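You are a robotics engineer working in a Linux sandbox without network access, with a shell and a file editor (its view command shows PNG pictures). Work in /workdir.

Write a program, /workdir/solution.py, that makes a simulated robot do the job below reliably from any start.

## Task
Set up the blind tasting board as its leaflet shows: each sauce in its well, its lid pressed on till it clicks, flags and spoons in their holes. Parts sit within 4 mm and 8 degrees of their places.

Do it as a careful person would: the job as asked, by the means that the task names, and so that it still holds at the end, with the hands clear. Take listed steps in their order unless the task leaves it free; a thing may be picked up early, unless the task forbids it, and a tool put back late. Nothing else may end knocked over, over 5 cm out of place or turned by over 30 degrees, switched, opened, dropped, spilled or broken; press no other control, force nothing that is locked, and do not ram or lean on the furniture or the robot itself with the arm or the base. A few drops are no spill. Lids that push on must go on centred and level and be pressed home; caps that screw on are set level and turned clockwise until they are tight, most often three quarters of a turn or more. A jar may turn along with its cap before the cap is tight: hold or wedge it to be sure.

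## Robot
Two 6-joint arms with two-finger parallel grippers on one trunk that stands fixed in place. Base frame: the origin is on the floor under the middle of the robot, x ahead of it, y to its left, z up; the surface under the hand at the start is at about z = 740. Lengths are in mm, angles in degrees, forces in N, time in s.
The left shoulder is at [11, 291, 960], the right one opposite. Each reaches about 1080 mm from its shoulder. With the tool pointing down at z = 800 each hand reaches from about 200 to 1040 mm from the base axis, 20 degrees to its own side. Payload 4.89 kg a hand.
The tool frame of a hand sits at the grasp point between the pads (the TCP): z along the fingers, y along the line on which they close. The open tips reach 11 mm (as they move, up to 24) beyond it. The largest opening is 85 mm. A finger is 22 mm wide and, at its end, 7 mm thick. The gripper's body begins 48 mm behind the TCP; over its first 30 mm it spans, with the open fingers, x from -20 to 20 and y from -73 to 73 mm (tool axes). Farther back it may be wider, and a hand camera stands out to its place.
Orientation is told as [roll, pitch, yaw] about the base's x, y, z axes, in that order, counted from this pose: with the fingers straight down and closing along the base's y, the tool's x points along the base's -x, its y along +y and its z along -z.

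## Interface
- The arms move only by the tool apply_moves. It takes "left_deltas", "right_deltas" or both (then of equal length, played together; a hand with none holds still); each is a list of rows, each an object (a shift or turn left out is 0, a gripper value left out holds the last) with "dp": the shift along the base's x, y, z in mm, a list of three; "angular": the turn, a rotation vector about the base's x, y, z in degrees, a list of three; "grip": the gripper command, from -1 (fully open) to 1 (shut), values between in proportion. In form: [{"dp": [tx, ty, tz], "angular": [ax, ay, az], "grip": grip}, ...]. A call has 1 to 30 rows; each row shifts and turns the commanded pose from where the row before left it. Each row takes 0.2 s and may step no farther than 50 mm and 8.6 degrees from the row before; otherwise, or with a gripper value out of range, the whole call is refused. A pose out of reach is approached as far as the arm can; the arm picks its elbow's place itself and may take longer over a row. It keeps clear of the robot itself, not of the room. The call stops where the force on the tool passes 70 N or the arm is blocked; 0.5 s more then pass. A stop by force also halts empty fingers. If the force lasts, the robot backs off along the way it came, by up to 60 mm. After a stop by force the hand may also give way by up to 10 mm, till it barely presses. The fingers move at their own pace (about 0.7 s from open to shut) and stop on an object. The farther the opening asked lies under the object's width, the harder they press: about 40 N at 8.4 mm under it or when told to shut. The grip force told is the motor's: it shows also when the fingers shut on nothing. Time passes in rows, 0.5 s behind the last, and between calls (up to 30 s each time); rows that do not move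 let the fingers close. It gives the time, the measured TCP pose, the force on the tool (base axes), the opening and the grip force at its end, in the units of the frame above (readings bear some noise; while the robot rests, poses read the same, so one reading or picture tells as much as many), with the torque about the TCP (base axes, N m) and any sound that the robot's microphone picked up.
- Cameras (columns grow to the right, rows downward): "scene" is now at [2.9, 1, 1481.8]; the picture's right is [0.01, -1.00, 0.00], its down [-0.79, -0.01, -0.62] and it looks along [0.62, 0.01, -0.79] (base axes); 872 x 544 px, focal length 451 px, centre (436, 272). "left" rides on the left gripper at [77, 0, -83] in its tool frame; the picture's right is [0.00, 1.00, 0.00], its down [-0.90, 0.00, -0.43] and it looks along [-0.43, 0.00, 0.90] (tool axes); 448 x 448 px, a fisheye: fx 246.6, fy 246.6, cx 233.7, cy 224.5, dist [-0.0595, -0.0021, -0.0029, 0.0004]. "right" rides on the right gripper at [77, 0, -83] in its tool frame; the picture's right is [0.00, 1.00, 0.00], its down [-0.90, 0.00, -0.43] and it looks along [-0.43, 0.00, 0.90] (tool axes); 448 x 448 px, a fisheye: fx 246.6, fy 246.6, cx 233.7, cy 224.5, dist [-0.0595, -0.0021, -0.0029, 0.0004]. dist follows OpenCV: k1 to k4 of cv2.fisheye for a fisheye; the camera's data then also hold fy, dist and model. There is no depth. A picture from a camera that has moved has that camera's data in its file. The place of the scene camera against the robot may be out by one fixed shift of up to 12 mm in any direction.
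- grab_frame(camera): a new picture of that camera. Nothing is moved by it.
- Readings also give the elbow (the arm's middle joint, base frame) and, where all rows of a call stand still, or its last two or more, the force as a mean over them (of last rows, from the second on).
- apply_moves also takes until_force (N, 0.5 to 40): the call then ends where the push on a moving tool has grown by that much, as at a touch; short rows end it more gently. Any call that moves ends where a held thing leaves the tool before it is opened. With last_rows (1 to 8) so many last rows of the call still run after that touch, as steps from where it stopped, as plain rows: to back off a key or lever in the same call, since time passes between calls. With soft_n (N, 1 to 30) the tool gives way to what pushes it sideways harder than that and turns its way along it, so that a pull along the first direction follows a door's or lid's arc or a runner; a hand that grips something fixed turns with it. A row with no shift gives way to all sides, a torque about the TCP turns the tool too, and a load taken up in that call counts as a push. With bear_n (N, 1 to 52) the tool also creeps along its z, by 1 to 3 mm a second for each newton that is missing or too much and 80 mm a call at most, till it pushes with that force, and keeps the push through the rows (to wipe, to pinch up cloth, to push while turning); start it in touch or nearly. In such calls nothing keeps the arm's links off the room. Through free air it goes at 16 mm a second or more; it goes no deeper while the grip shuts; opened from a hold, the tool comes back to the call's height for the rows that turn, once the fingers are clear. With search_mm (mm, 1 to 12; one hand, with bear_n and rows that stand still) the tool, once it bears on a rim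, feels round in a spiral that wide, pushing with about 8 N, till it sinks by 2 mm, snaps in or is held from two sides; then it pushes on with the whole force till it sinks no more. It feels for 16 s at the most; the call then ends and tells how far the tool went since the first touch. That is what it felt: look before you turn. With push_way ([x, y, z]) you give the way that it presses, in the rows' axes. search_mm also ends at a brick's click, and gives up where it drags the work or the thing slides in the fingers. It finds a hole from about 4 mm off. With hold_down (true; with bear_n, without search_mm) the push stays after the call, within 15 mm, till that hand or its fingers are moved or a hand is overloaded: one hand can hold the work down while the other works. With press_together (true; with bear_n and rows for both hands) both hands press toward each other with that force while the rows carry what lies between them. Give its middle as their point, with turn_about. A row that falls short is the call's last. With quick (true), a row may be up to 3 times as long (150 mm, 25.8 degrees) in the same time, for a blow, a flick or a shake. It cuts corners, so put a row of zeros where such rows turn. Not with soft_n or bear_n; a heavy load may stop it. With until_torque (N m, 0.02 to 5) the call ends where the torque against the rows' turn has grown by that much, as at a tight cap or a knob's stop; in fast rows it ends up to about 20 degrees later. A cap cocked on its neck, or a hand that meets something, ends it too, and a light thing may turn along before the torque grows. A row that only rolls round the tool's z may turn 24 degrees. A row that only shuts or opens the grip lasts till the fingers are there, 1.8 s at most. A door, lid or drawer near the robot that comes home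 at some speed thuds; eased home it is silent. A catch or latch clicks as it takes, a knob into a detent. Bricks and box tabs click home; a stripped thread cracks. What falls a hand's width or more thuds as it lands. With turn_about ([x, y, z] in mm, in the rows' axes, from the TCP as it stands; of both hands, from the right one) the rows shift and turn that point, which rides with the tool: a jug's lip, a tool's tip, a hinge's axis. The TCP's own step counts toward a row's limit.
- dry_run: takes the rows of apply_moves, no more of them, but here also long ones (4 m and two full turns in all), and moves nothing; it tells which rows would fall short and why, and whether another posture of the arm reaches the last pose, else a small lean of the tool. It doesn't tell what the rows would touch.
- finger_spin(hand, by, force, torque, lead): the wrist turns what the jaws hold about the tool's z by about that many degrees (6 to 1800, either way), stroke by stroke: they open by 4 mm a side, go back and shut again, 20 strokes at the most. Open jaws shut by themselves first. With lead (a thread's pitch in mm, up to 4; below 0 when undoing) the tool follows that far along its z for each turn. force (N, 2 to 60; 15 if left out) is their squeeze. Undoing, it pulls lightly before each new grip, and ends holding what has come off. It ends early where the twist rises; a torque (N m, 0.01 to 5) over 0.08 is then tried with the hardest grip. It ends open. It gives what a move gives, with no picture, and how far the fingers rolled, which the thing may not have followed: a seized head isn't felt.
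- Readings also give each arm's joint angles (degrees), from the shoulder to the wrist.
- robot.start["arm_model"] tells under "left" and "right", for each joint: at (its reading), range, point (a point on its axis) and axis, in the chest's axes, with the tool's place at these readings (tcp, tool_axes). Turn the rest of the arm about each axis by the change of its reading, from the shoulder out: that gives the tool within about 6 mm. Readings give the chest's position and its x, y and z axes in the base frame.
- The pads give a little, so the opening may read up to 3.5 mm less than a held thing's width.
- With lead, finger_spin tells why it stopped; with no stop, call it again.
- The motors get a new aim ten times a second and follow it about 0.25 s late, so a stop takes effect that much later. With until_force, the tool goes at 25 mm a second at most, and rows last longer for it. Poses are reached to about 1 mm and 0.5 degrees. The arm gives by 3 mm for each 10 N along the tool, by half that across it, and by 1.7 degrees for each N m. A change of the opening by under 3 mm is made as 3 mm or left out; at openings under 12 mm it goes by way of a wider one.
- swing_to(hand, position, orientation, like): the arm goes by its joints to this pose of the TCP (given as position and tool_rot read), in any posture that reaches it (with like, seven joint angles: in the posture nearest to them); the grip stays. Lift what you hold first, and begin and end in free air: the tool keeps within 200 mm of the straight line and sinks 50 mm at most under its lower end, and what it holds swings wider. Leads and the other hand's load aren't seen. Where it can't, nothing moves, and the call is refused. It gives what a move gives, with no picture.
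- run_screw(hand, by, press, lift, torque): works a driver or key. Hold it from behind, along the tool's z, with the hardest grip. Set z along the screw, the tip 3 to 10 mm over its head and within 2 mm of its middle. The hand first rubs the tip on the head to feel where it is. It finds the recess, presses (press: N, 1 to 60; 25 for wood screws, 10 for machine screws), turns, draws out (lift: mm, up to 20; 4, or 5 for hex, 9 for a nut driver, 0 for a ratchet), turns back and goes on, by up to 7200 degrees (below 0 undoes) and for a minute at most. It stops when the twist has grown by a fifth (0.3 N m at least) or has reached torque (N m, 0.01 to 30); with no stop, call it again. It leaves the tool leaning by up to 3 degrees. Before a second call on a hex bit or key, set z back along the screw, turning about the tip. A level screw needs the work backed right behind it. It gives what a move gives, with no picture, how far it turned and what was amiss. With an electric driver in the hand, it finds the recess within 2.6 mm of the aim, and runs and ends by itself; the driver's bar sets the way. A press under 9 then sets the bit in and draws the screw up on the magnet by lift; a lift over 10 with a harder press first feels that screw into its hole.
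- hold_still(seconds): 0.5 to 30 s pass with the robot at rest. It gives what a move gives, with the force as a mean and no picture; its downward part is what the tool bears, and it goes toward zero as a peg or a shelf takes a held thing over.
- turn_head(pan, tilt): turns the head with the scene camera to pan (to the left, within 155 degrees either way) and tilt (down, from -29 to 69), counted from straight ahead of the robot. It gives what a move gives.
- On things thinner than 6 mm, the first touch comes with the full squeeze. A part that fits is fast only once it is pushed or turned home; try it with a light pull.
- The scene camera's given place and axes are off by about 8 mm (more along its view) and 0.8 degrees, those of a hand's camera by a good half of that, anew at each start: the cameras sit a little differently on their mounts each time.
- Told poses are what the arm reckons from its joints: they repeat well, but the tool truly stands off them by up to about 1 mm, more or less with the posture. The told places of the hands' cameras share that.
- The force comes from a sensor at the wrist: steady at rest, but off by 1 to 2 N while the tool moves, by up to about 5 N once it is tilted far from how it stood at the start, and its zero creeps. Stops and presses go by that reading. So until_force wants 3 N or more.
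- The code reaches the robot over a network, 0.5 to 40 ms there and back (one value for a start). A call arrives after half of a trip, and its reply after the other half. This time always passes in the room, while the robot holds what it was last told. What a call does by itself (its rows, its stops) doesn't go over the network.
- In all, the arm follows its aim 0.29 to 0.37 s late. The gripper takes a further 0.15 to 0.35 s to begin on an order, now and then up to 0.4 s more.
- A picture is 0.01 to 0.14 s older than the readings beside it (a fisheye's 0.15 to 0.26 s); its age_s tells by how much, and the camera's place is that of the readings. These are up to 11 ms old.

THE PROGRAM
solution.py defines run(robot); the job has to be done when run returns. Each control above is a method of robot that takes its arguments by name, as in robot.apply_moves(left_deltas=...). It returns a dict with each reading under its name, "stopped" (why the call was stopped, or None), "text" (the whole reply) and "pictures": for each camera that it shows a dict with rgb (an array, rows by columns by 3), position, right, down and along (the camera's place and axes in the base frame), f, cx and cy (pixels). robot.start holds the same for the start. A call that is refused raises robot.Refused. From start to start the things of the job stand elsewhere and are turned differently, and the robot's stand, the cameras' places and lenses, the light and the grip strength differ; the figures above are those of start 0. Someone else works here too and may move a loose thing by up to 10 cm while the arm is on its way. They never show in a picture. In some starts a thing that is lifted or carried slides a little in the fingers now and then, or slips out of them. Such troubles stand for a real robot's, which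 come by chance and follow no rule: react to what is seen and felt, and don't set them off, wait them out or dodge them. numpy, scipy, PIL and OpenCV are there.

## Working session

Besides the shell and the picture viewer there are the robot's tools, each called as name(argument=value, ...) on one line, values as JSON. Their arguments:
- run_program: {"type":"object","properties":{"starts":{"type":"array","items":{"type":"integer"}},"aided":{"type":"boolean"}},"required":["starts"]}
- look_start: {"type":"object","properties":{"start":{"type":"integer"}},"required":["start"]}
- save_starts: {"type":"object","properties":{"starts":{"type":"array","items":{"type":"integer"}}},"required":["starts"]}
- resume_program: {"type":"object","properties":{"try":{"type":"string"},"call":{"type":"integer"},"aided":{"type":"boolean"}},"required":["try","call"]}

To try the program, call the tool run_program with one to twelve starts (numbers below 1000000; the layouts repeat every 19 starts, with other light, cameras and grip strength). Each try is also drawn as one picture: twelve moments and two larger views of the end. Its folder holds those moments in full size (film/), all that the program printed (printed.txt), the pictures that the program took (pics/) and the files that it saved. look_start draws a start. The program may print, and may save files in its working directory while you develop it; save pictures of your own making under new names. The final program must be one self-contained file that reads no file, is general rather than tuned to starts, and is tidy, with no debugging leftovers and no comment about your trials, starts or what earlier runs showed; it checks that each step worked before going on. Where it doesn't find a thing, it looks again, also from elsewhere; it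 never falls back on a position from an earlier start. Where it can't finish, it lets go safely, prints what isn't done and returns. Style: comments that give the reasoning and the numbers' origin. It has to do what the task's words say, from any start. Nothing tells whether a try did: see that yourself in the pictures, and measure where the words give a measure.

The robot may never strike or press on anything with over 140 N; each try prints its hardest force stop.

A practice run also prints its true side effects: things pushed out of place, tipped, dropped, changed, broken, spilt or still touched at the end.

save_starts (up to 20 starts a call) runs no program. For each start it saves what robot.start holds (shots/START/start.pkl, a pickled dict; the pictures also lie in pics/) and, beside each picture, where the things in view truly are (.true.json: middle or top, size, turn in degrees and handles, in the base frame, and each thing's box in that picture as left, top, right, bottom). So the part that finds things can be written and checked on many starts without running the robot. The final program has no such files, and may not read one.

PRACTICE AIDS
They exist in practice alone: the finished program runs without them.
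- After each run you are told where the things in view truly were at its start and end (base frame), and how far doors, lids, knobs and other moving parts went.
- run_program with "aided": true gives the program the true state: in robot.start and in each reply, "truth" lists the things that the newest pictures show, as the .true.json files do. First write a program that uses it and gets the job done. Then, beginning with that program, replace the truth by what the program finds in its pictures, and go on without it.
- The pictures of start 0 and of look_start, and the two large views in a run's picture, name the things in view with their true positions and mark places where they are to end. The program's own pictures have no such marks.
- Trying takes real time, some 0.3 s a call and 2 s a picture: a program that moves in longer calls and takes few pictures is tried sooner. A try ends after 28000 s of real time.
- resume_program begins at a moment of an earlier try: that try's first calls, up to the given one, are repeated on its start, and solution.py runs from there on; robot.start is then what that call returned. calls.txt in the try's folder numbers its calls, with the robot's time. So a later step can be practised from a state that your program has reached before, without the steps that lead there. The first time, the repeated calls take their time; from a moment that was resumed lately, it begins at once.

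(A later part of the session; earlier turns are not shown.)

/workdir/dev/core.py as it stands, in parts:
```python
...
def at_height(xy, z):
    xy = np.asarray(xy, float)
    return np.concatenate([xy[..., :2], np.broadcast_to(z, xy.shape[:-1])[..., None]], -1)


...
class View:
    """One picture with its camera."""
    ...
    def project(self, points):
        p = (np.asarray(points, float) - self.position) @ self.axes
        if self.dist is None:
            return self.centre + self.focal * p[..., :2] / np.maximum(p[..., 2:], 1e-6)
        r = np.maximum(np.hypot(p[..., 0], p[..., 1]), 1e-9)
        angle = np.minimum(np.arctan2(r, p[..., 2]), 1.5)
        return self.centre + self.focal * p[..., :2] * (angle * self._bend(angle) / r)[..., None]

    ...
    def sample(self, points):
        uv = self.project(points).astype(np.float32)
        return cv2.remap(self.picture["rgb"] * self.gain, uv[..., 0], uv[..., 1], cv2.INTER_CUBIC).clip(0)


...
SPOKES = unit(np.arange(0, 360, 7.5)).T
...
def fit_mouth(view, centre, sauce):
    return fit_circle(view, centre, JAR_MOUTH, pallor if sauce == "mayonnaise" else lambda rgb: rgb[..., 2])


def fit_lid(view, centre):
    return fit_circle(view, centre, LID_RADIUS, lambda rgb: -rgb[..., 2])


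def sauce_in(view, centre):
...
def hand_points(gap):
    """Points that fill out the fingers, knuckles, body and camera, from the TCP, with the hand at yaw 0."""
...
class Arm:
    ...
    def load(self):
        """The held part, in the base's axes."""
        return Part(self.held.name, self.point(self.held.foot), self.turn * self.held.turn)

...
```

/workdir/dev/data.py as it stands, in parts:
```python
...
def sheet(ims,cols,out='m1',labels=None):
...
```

View /workdir/dev/m1.png

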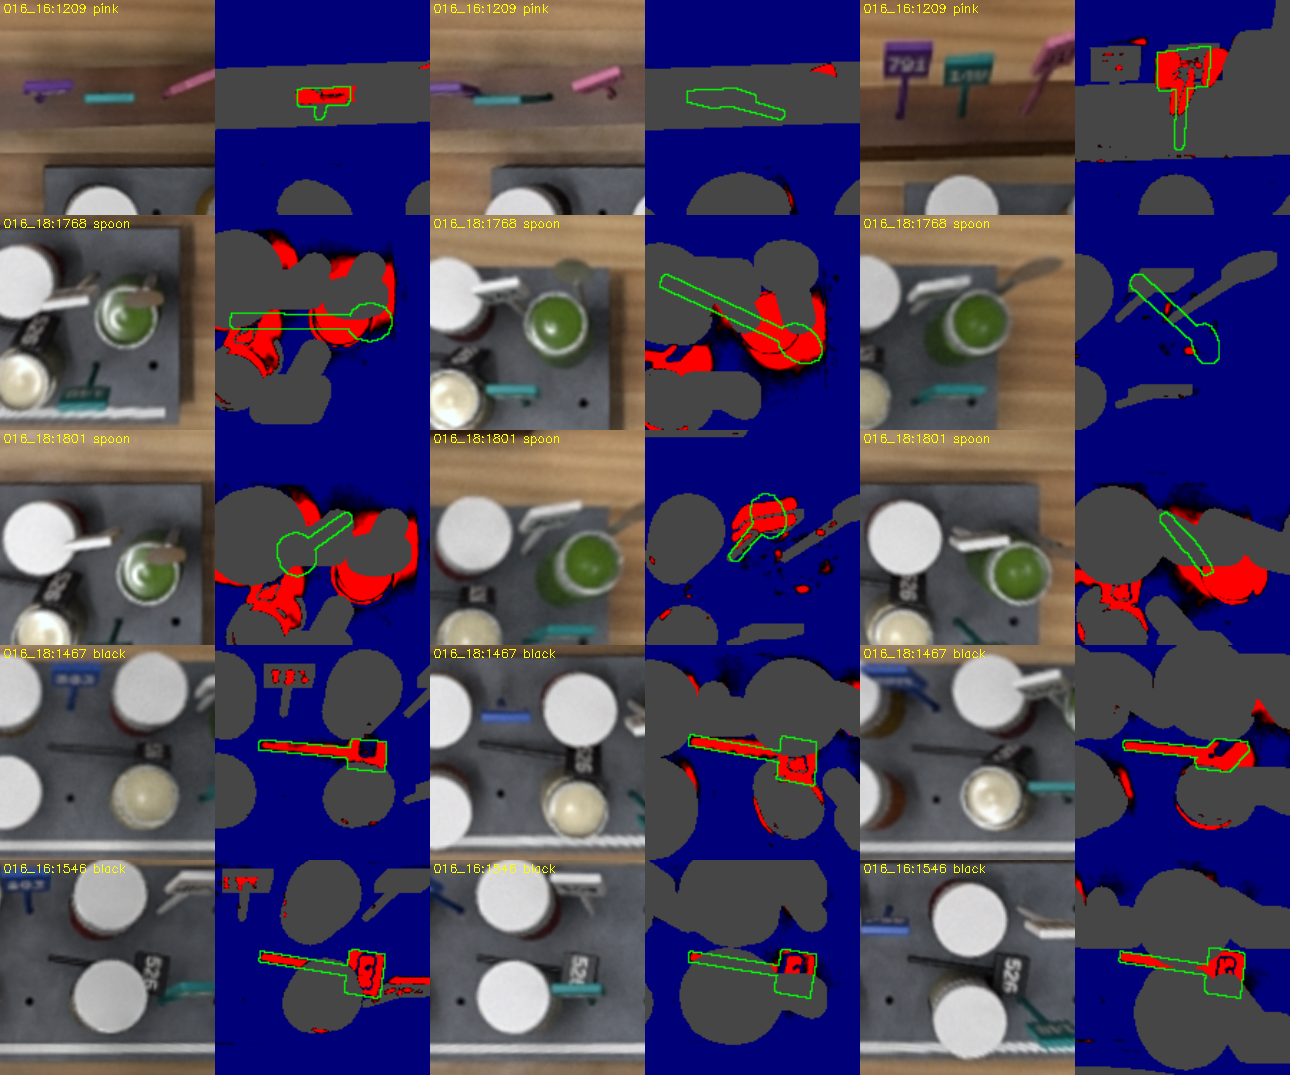

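```bash
cd /workdir/dev; python - <<'E'
import pickle,numpy as np
h=pickle.load(open('hand.pkl','rb')); print(type(h), [ (type(x), list(x.keys()) if isinstance(x,dict) else len(x)) for x in (h if isinstance(h,list) else h.values())][:6])
E
ls; cat data.py | head -40; sed -n 1,60p src/a_head.py
```

```text
ba.pkl
ba.py
build.sh
cam.py
core.py
data.py
data2.py
ed.py
exp_hand.py
exp_hand2.py
explib.py
geo1.py
geo2.py
kc.py
keeps
kv.py
leaf1.png
leafcmp.py
leaflets.png
lv.py
m1.png
m2.png
m3.png
mont.py
ns.py
scenes0.png
scenes1.png
scenes2.png
solution_016.py
src
src_v1
t_board.py
t_cal.py
t_dist.py
t_geo.py
t_jar.py
t_jar0.py
t_loc.py
t_pol.py
t_rack.py
t_rack0.py
t_st.py
zoom.py
import pickle,glob,cv2,numpy as np
np.set_printoptions(precision=2,suppress=True,linewidth=200)
def logs(pat='010_start*'):
    return {int(f.split('start')[1].split('/')[0]):pickle.load(open(f,'rb')) for f in sorted(glob.glob(f'/workdir/runs/{pat}/log.pkl'))}
def sheet(ims,cols,out='m1',labels=None):
    h=max(i.shape[0] for i in ims); w=max(i.shape[1] for i in ims); rows=(len(ims)+cols-1)//cols
    M=np.zeros((rows*h,cols*w,3),np.uint8)
    for k,i in enumerate(ims):
        i=np.clip(i,0,255).astype(np.uint8)
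        if i.ndim==2: i=np.dstack([i]*3)
        i=np.ascontiguousarray(i)
        if labels: cv2.putText(i,str(labels[k]),(3,12),0,0.4,(255,255,0),1)
        M[k//cols*h:k//cols*h+i.shape[0],k%cols*w:k%cols*w+i.shape[1]]=i
    cv2.imwrite(f'/workdir/dev/{out}.png',M[...,::-1])
import sys; sys.path.insert(0,'/workdir/dev/src')
def truth(log):
    return list({(t['name'],tuple(t['centre'])):t for v in log.values() if isinstance(v,dict) for t in v['truth']}.values())
"""Sets up the blind tasting board."""
from collections import namedtuple
from functools import cache

import cv2
import numpy as np
from scipy import ndimage
from scipy.optimize import least_squares, linear_sum_assignment
from scipy.spatial import KDTree
from scipy.spatial.transform import Rotation

TABLE = 740.0
BOARD_TOP = TABLE + 26
BOARD_FRONT, BOARD_BACK, BOARD_RIGHT, BOARD_LEFT = -74.2, 64.0, -193.0, 127.5
STRIPE_FRONT, STRIPE_BACK, STRIPE_RIGHT, STRIPE_LEFT = -68.6, -61.4, -183.1, 117.5
WELLS = {"ketchup": (32, -92), "mustard": (32, 0), "barbecue": (32, 92),
         "mayonnaise": (-32, -92), "burger sauce": (-32, 0), "relish": (-32, 92)}
FLAG_HOLES = {"white": (32, -135), "blue": (32, -43), "pink": (32, 49),
              "teal": (-32, -135), "black": (-32, -43), "purple": (-32, 49)}
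SPOON_HOLES = [(32, -175), (-32, -175)]
SMALL_HOLES = np.array(list(FLAG_HOLES.values()) + SPOON_HOLES, float)


def unit(yaw):
    return np.array([np.cos(np.radians(yaw)), np.sin(np.radians(yaw))])


def at_height(xy, z):
    xy = np.asarray(xy, float)
    return np.concatenate([xy[..., :2], np.broadcast_to(z, xy.shape[:-1])[..., None]], -1)


class Frame:
    """A place and a turn on the table: the first axis points away from the robot, the second to its left."""

    def __init__(self, x, y, yaw):
        self.xy, self.yaw = np.array([x, y], float), float(yaw)
        self.axes = np.array([unit(yaw), unit(yaw + 90)])

    def world(self, ab):
        return self.xy + np.asarray(ab, float) @ self.axes

    def local(self, xy):
        return (np.asarray(xy, float)[..., :2] - self.xy) @ self.axes.T


class View:
    """One picture with its camera."""

    def __init__(self, picture, mount=np.zeros(6), white=np.full(3, 200.0)):
        self.picture, self.gain = picture, (200 / white).astype(np.float32)
        axes = np.stack([picture["right"], picture["down"], picture["along"]], 1)
        self.position = picture["position"] + axes @ mount[:3]
        self.axes = axes @ Rotation.from_rotvec(mount[3:], degrees=True).as_matrix()
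        self.focal = np.array([picture["f"], picture.get("fy", picture["f"])])
        self.centre = np.array([picture["cx"], picture["cy"]])
        self.dist = picture["dist"] if picture.get("model") == "fisheye" else None

    def _bend(self, angle):
        return np.polyval([*self.dist[::-1], 1.0], angle * angle)Traceback (most recent call last):
  File "<stdin>", line 2, in <module>
FileNotFoundError: [Errno 2] No such file or directory: 'hand.pkl'
```

```bash
cd /workdir; find . -name 'hand.pkl'; cat dev/exp_hand2.py; sed -n 60,243p dev/src/a_head.py
```

```text
./runs/014_start0/hand.pkl

def split(turn):
    x, y, z, w = turn.as_quat()
    yaw = (np.degrees(2 * np.arctan2(z, w)) + 180) % 360 - 180
    return np.array([*(turn * turned(-yaw)).as_rotvec(degrees=True)[:2], yaw])
def go(arm, position, turn, step=35):
    a, b = split(arm.turn), split(turn)
    n = int(max(np.linalg.norm(position - arm.position) / step, np.linalg.norm(b - a) / 7.5)) + 1
    P = np.linspace(arm.position, position, n + 1); S = np.linspace(a, b, n + 1)
    T = Rotation.from_rotvec(S * [1, 1, 0], degrees=True) * Rotation.from_rotvec(S * [0, 0, 1], degrees=True)
    rows = [{"dp": d.tolist(), "angular": s.tolist()} for d, s in zip(np.diff(P, axis=0), (T[1:] * T[:-1].inv()).as_rotvec(degrees=True))]
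    t0 = arm.reading['clock']
    ok = all(arm.play(rows[k:k + 30]) for k in range(0, n, 30))
    print('  ', arm.side, 'err', round(np.linalg.norm(arm.position - position), 1), round(np.degrees((arm.turn * turn.inv()).magnitude()), 1), 'J', arm.reading[arm.side + '_joint angles'], 'F', arm.reading[arm.side + '_force'], arm.reading['stopped'])

import pickle, time
def run(robot):
    R, L = Arm(robot, 'right'), Arm(robot, 'left')
    np.set_printoptions(precision=2, suppress=True, linewidth=200)
    L.park()
    go(R, np.array([420, -380, 900.]), turned(0))
    def show(t): print(t, R.reading['clock'], R.reading['right_position'], R.reading['right_tool_rot'])
    for k in range(6): R.play([{}]); show('row')
    for k in range(4): R.reading = robot.hold_still(seconds=0.5); show('hold')
    for k in range(4):
        R.play([{'dp': [0, 0, -2]}]); show('down')
        time.sleep(0.6); r = robot.grab_frame(camera='right'); print('   grab', r.get('clock'), r.get('right_position'), r.get('right_tool_rot'))
    for k in range(5): R.play([{'dp': [0, 0, -2]}] * 3, until_force=3.5); show('soft')
    for gap in (0, 18, 36, 44, 60, 85):
        R.grip(gap); R.move([330, -330, 775]); R.lower(745, step=1); print('gap', gap, R.gap, 'touch', R.position[2] - 740, R.lift_force); R.move([330, -330, 790])
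    R.rise(1000)
    pics = []
    go(R, np.array([520, -100, 900.]), turned(0, -90) * turned(0))
    for gap in (18, 60):
        R.grip(gap)
        go(L, np.array([560, -100, 1060.]), turned(0)); L.grip(85)
        pics.append((gap, R.position, R.turn.as_rotvec(), L.look().picture))
    pickle.dump(pics, open('hand.pkl', 'wb'))
    L.park(); go(R, np.array([450, -150, 1030.]), turned(0))
    for A, B in ((R, L),):
      for skew in (25, -25):
        for lam, cam in ((180, 1), (180, -1)):
            print(A.side, skew, lam, cam)
            s = np.sign(A.pivot[1]); c = np.array([450, 0, 1000.])
            ta = turned(skew) * Rotation.from_euler('x', -s * lam / 2, degrees=True) * turned(90 * cam * s)
            tb = turned(skew) * Rotation.from_euler('x', s * lam / 2, degrees=True)
            A.grip(44); B.grip(62)
            go(A, c + [0, s * 150, 30], turned(90 * cam * s)); go(B, c + [0, -s * 150, 30], turned(0))
            go(A, c + ta.apply([0, 0, 15]), ta)
            go(B, c + tb.apply([0, 0, 90]), tb)
            go(B, c + tb.apply([0, 0, 15]), tb, 10)
            go(B, c + tb.apply([0, 0, 90]), tb)
            go(B, c + [0, -s * 150, 30], turned(0)); go(A, c + [0, s * 150, 30], turned(90 * cam * s))
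        return np.polyval([*self.dist[::-1], 1.0], angle * angle)

    def project(self, points):
        p = (np.asarray(points, float) - self.position) @ self.axes
        if self.dist is None:
            return self.centre + self.focal * p[..., :2] / np.maximum(p[..., 2:], 1e-6)
        r = np.maximum(np.hypot(p[..., 0], p[..., 1]), 1e-9)
        angle = np.minimum(np.arctan2(r, p[..., 2]), 1.5)
        return self.centre + self.focal * p[..., :2] * (angle * self._bend(angle) / r)[..., None]

    def on_level(self, uv, z):
        """The points at the height z that these pixels look at."""
        m = (np.asarray(uv, float) - self.centre) / self.focal
        if self.dist is None:
            ray = at_height(m, 1.0)
        else:
            bent = np.maximum(np.hypot(m[..., 0], m[..., 1]), 1e-9)
            angle = bent
            for _ in range(8):
                angle = bent / self._bend(angle)
            ray = at_height(m * (np.sin(angle) / bent)[..., None], np.cos(angle))
        ray = ray @ self.axes.T
        return self.position + ray * ((z - self.position[2]) / ray[..., 2])[..., None]

    def shows(self, points):
        """Whether a hand camera has these points inside its picture and clear of its open fingers."""
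        column, row = np.moveaxis(self.project(points) - self.centre, -1, 0)
        inside = (np.hypot(column, row) < 245) & (abs(self.project(points) - 223.5) < 220).all(-1)
        return inside & ((row < 38) | ((abs(column) < 70) & (row < 140)))

    def sample(self, points):
        uv = self.project(points).astype(np.float32)
        return cv2.remap(self.picture["rgb"] * self.gain, uv[..., 0], uv[..., 1], cv2.INTER_CUBIC).clip(0)


class Plan:
    """A picture redrawn as seen from straight above, true to scale for things at the height z."""

    def __init__(self, view, frame, half, z, step):
        self.frame, self.step = frame, step
        self.a, self.b = (step * np.arange(-int(h / step), int(h / step) + 1) for h in half)
        self.xy = frame.world(np.stack(np.meshgrid(self.a, self.b, indexing="ij"), -1))
        self.rgb = view.sample(at_height(self.xy, z))


def lightness(rgb):
    return np.log(rgb.mean(-1) + 4)


def greyness(rgb):
    return np.log((rgb[..., 2] + 4) / (rgb[..., 0] + 4))


def mean_under(image, mask):
    return cv2.filter2D(image, -1, mask.astype(np.float32) / mask.sum(), borderType=cv2.BORDER_REPLICATE)


def box(ab, a0, a1, b0, b1, grow=0):
    return (ab[..., 0] > a0 - grow) & (ab[..., 0] < a1 + grow) & (ab[..., 1] > b0 - grow) & (ab[..., 1] < b1 + grow)


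def find_board(view, around, half, yaws):
    plan = Plan(view, Frame(*around, 0), np.add(half, 220), BOARD_TOP, 2.5)
    grey, light = greyness(plan.rgb).clip(-0.9, 0.2), lightness(plan.rgb)
    r = np.arange(-88, 89) * plan.step
    offsets = np.stack(np.meshgrid(r, r, indexing="ij"), -1)
    best = (-9, None)
    for yaw in yaws:
        ab = Frame(0, 0, yaw).local(offsets)
        outline = BOARD_FRONT, BOARD_BACK, BOARD_RIGHT, BOARD_LEFT
        stripe = STRIPE_FRONT, STRIPE_BACK, STRIPE_RIGHT, STRIPE_LEFT
        slab = mean_under(grey, box(ab, *outline)) - mean_under(grey, box(ab, *outline, 20) & ~box(ab, *outline))
        line = mean_under(light, box(ab, *stripe)) - mean_under(light, box(ab, *stripe, 7) & ~box(ab, *stripe))
        score = (slab.clip(0) * line.clip(0))[88:-88, 88:-88]
        i, j = np.unravel_index(score.argmax(), score.shape)
        if score[i, j] > best[0]:
            best = score[i, j], Frame(*plan.xy[i + 88, j + 88], yaw)
    return best[1] if best[0] > 0.15 else None


def hole_offset(view, frame, z):
    """How far from the frame's origin an empty small hole lies, or None if there is none within 3.5 mm."""
    plan = Plan(view, frame, (11, 11), z, 0.4)
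    light, shift = plan.rgb.mean(-1), np.zeros(2)
    for _ in range(4):
        r = np.hypot(plan.a[:, None] - shift[0], plan.b - shift[1])
        rim = light[(r > 5.5) & (r < 7.5)]
        level = np.median(rim)
        weight = (0.8 * level - light).clip(0) * (r < 5.5) + 1e-6
        shift = np.array([weight.sum(1) @ plan.a, weight.sum(0) @ plan.b]) / weight.sum()
    clean = light[r < 2].mean() < 0.6 * level and rim.std() < 0.15 * level
    return shift if clean and np.hypot(*shift) < 3.5 else None


def board_marks(view, board):
    """Finds the small holes and points of the stripe within 3 mm of where this board pose has them.

    Each row gives the mark's place on the board, the direction in which it is sharp, and its pixel."""
    step, marks = 0.4, []

    def add(ab, shift, way):
        marks.append([*ab, *way, *view.project(at_height(board.world(np.add(ab, shift)), BOARD_TOP))])

    def patch(ab, half):
        plan = Plan(view, Frame(*board.world(ab), board.yaw), half, BOARD_TOP, step)
        return plan.rgb.mean(-1), plan.a, plan.b

    for hole in SMALL_HOLES:
        shift = hole_offset(view, Frame(*board.world(hole), board.yaw), BOARD_TOP)
        if shift is not None:
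            add(hole, shift, (1, 0))
            add(hole, shift, (0, 1))

    def crossing(profile, along, rising):
        """Where the profile steps between grey and white, if that step is clean."""
        slope = np.gradient(cv2.GaussianBlur(profile[None], (0, 0), 1.5)[0]) * (1 if rising else -1)
        k = slope[5:-5].argmax() + 5
        if slope[k] < 0.04 * profile.max() or not 5 < k < len(slope) - 6:
            return None
        weight = slope[k - 4:k + 5].clip(0) ** 2
        return weight @ along[k - 4:k + 5] / weight.sum()

    middle, width = (STRIPE_FRONT + STRIPE_BACK) / 2, STRIPE_BACK - STRIPE_FRONT
    for b in np.linspace(STRIPE_RIGHT + 10, STRIPE_LEFT - 10, 12):
        light, a, _ = patch((middle, b), (9, 5))
        edges = [crossing(light.mean(1), a, rising) for rising in (True, False)]
        if None not in edges and abs(edges[1] - edges[0] - width) < 1.2:
            add((middle, b), (np.mean(edges), 0), (1, 0))
    for end, rising in ((STRIPE_RIGHT, True), (STRIPE_LEFT, False)):
        light, _, b = patch((middle, end), (1.5, 6))
        edge = crossing(light.mean(0), b, rising)
        if edge is not None:
            add((middle, end), (0, edge), (0, 1))
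    return np.array(marks).reshape(-1, 6)


def mark_errors(view, board, marks):
    seen = board.local(view.on_level(marks[:, 4:], BOARD_TOP))
    return ((seen - marks[:, :2]) * marks[:, 2:4]).sum(1)


def align_board(view, board, reach):
    """Shifts a board pose by up to reach, to where its stripe and holes best match the picture."""
    plan = Plan(view, board, (80 + reach, 200 + reach), BOARD_TOP, 1.0)
    ab = np.stack(np.meshgrid(np.arange(-80, 81), np.arange(-200, 201), indexing="ij"), -1)
    r = np.linalg.norm(ab[:, :, None] - SMALL_HOLES, axis=-1).min(-1)
    stripe = STRIPE_FRONT, STRIPE_BACK, STRIPE_RIGHT, STRIPE_LEFT
    light = lightness(plan.rgb)
    score = (mean_under(light, box(ab, *stripe)) - mean_under(light, box(ab, *stripe, 4) & ~box(ab, *stripe))
             + mean_under(light, (r > 4) & (r < 7)) - mean_under(light, r < 3))[80:-80, 200:-200]
    i, j = np.unravel_index(score.argmax(), score.shape)
    return Frame(*plan.xy[i + 80, j + 200], board.yaw)


def fit_board(view, board):
    """The board's pose as this picture shows it, or None."""
    for _ in range(2):
        marks = board_marks(view, board)
        if min(marks[:, 2].sum() / 5, marks[:, 3].sum() / 2) < 1:
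            return None
        fit = least_squares(lambda p: mark_errors(view, Frame(*p), marks), [*board.xy, board.yaw],
                            loss="cauchy", f_scale=0.3)
        board = Frame(*fit.x)
    return board if np.median(abs(fit.fun)) < 0.5 else None


def fit_mount(pictures, board, mount):
    """How a hand camera truly sits: the correction under which all its pictures show the same board."""
    for _ in range(3):
        views = [View(p, mount) for p in pictures]
        marks = [board_marks(v, align_board(v, board, 25)) for v in views]

        def errors(p):
            found = [mark_errors(View(q, p[3:]), Frame(*p[:3]), m) for q, m in zip(pictures, marks)]
            return np.concatenate(found + [p[3:] / [50, 50, 50, 5, 5, 5]])

        fit = least_squares(errors, [*board.xy, board.yaw, *mount], loss="soft_l1", f_scale=0.4)
        board, mount = Frame(*fit.x[:3]), fit.x[3:]
    return (mount, board) if len(fit.fun) > 60 and np.median(abs(fit.fun)) < 0.4 else None


def stripe_white(view, board):
    ab = np.linspace([-65, STRIPE_RIGHT + 15], [-65, STRIPE_LEFT - 15], 30)
    return np.median(view.sample(at_height(board.world(ab), BOARD_TOP)[None])[0], 0)
```

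```bash
cd /workdir/dev; cat > t_hand.py <<'E'
from data import *
import core; from core import *
ims=[]
for gap,pos,rot,pic in pickle.load(open('/workdir/runs/014_start0/hand.pkl','rb')):
    v=View(pic); T=Rotation.from_rotvec(rot); s=0.33
    y,z=np.meshgrid(np.arange(-90,90,s),np.arange(130,-35,-s))
    P=pos+T.apply(np.stack([0*y,y,z],-1).reshape(-1,3)).reshape(*y.shape,3)
    im=np.ascontiguousarray(v.sample(P).clip(0,255)**0.6*255**0.4).astype(np.uint8)
    for p in hand_points(gap): cv2.circle(im,(int((p[1]+90)/s),int((130-p[2])/s)),1,(255,0,0),-1)
    for k in range(-80,90,20): cv2.putText(im,str(k),(int((k+90)/s)-8,495),0,.35,(0,255,0))
    for k in range(-20,130,20): cv2.putText(im,str(k),(0,int((130-k)/s)+4),0,.35,(0,255,0))
    ims.append(im)
sheet(ims,2)
E
python t_hand.py
```

```text
(no output)
```

View /workdir/dev/m1.png

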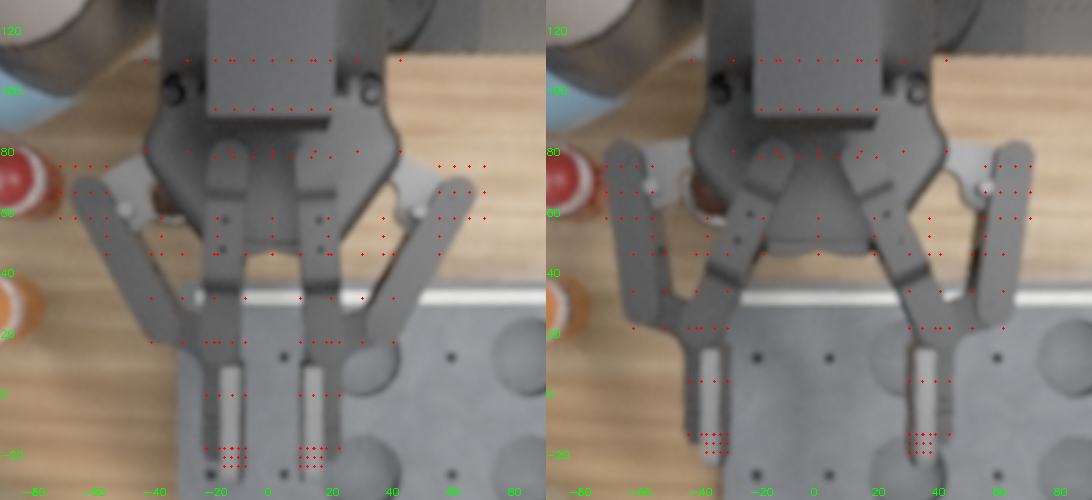

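```bash
cd /workdir/runs; grep -n -B3 -A4 "slid to" 01[56]*/notes.txt | cut -c1-170 | head -90; grep -h " load " 01[56]*/notes.txt | awk '$NF<0.7' | cut -c1-120
```

```text
016_start17/notes.txt-17-[165] grip right cost 4.02 ready True passable False [ 0.  0. 45.] [  0.    0.  -37.5] 75
016_start17/notes.txt-18-[173] load [0.22 0.74 0.  ] 17.03 0.96
016_start17/notes.txt-19-[179] load [ 2.04 -0.76  0.  ] 17.52 0.75
016_start17/notes.txt:20:[179] slid to [  0.04  -0.43 -36.2 ]
016_start17/notes.txt-21-[185] lowered 21.3 aim [ 0.35 -0.8 ]
016_start17/notes.txt-22-[186] searched [-4.9 -3.5 -1.4] [3.5, -4.1, 8.3]
016_start17/notes.txt-23-[189] searched [ 1.2  5.8 -0.4] [-3.2, -0.4, 6.6]
016_start17/notes.txt-24-[191] SETBACK place barbecue it does not go into its place
```

```bash
cd /workdir/dev; grep -n -i "slide\|slid" ../runs/01*/notes.txt | head -5; cat > t_load.py <<'E'
"""looks with a round load: fit from several starts; compare with truth"""
from kv import *
import glob,os
rows=[]
for d in sys.argv[1:]:
    L=load(d)[0]; out=[e for e in L if e['tag'].startswith(('insert','pick_round')) and 38<e['gap']<47]
    pickle.dump(out,open(f'keeps/load_{d}.pkl','wb')); print(d,len(out))
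E
python t_load.py 015_start14 015_start15 016_start16 016_start17 016_start18 016_start19
cat > t_load2.py <<'E'
from kv import *
import glob
ims=[];lab=[]
for f in sorted(glob.glob('keeps/load_*')):
    for e in pickle.load(open(f,'rb')):
        v=View(e['pic'],e['mount'],e['white']); T=Rotation.from_rotvec(e['rot'],degrees=True); lid=e['gap']>43.3
        top=e['pos']+T.apply([0,0,-12 if lid else 3.5])
        name='lid' if lid else sauce_in(v,top) or 'ketchup'
        fit=(lambda c:fit_lid(v,c)) if lid else (lambda c:fit_mouth(v,c,name))
        F=[fit(top+T.apply([dx,0,0])) for dx in (0,-6,6,-12,12,-18,18)]
        b=max(F,key=lambda f:f[2]); o=lambda f:(T.inv().apply(f[0]-top)[:2].round(1),round(f[1],1),round(f[2],2))
        if np.linalg.norm(b[0]-F[0][0])>.7 or b[2]<.8 or np.linalg.norm(b[0]-top)>3:
            print(f[11:-4],e['n'],e['tag'][:6],name,e['gap'],*o(F[0]),'| best',*o(b))
            im=np.ascontiguousarray(e['pic']['rgb'][170:400,110:360])
            for g,c in ((F[0],(255,0,0)),(b,(0,255,0))):
                for p in v.project(g[0]+at_height(SPOKES*g[1],0)): cv2.circle(im,(int(p[0])-110,int(p[1])-170),1,c,-1)
            ims.append(im); lab.append(f[-6:-4]+':'+str(e['n']))
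sheet(ims[:25],5,labels=lab)
E
python t_load2.py
```

```text
../runs/011_start0/notes.txt:5:[45] over the well slide [0.29 0.32 0.  ] 16.91 0.92 board [552.01  38.4 ] -0.03
../runs/011_start0/notes.txt:10:[73] over the well slide [-0.31 -0.13  0.  ] 17.19 0.98 board [551.87  38.23] -0.02
../runs/011_start0/notes.txt:15:[104] over the well slide [-0.12 -0.31  0.  ] 16.98 1.0 board [552.04  38.23] -0.02
../runs/011_start0/notes.txt:29:[392] over the well slide [-0.02  0.23  0.  ] 17.16 0.9 board [551.95  38.27] -0.03
../runs/011_start0/notes.txt:34:[423] over the well slide [0.16 0.49 0.  ] 17.18 1.0 board [552.01  38.1 ] -0.05
015_start14 24
015_start15 24
016_start16 26
016_start17 21
016_start18 23
016_start19 28
016_start16 186 pick_r barbecue 41.6 [1.2 0.5] 17.1 0.9 | best [-0.7  0.6] 15.7 0.94
016_start16 1065 insert lid 45.2 [-1.9  0.2] 22.7 0.88 | best [-3.   0.1] 22.4 0.9
016_start17 179 insert barbecue 41.2 [ 3.6 -2.5] 16.3 0.44 | best [-19.6   0.2] 15.4 1.0
016_start17 478 pick_r mayonnaise 41.6 [-0.4  0. ] 16.2 0.79 | best [-0.4  0. ] 16.2 0.79
016_start17 720 insert lid 45.3 [-2.6  0. ] 22.1 0.88 | best [-1.6  0.1] 22.4 0.94
016_start18 422 pick_r mayonnaise 41.4 [-2.6  0.1] 15.8 0.79 | best [-2.6  0.1] 15.8 0.79
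016_start18 478 pick_r mayonnaise 41.0 [-1.5 -0.1] 15.9 0.73 | best [-1.5 -0.1] 15.9 0.73
```

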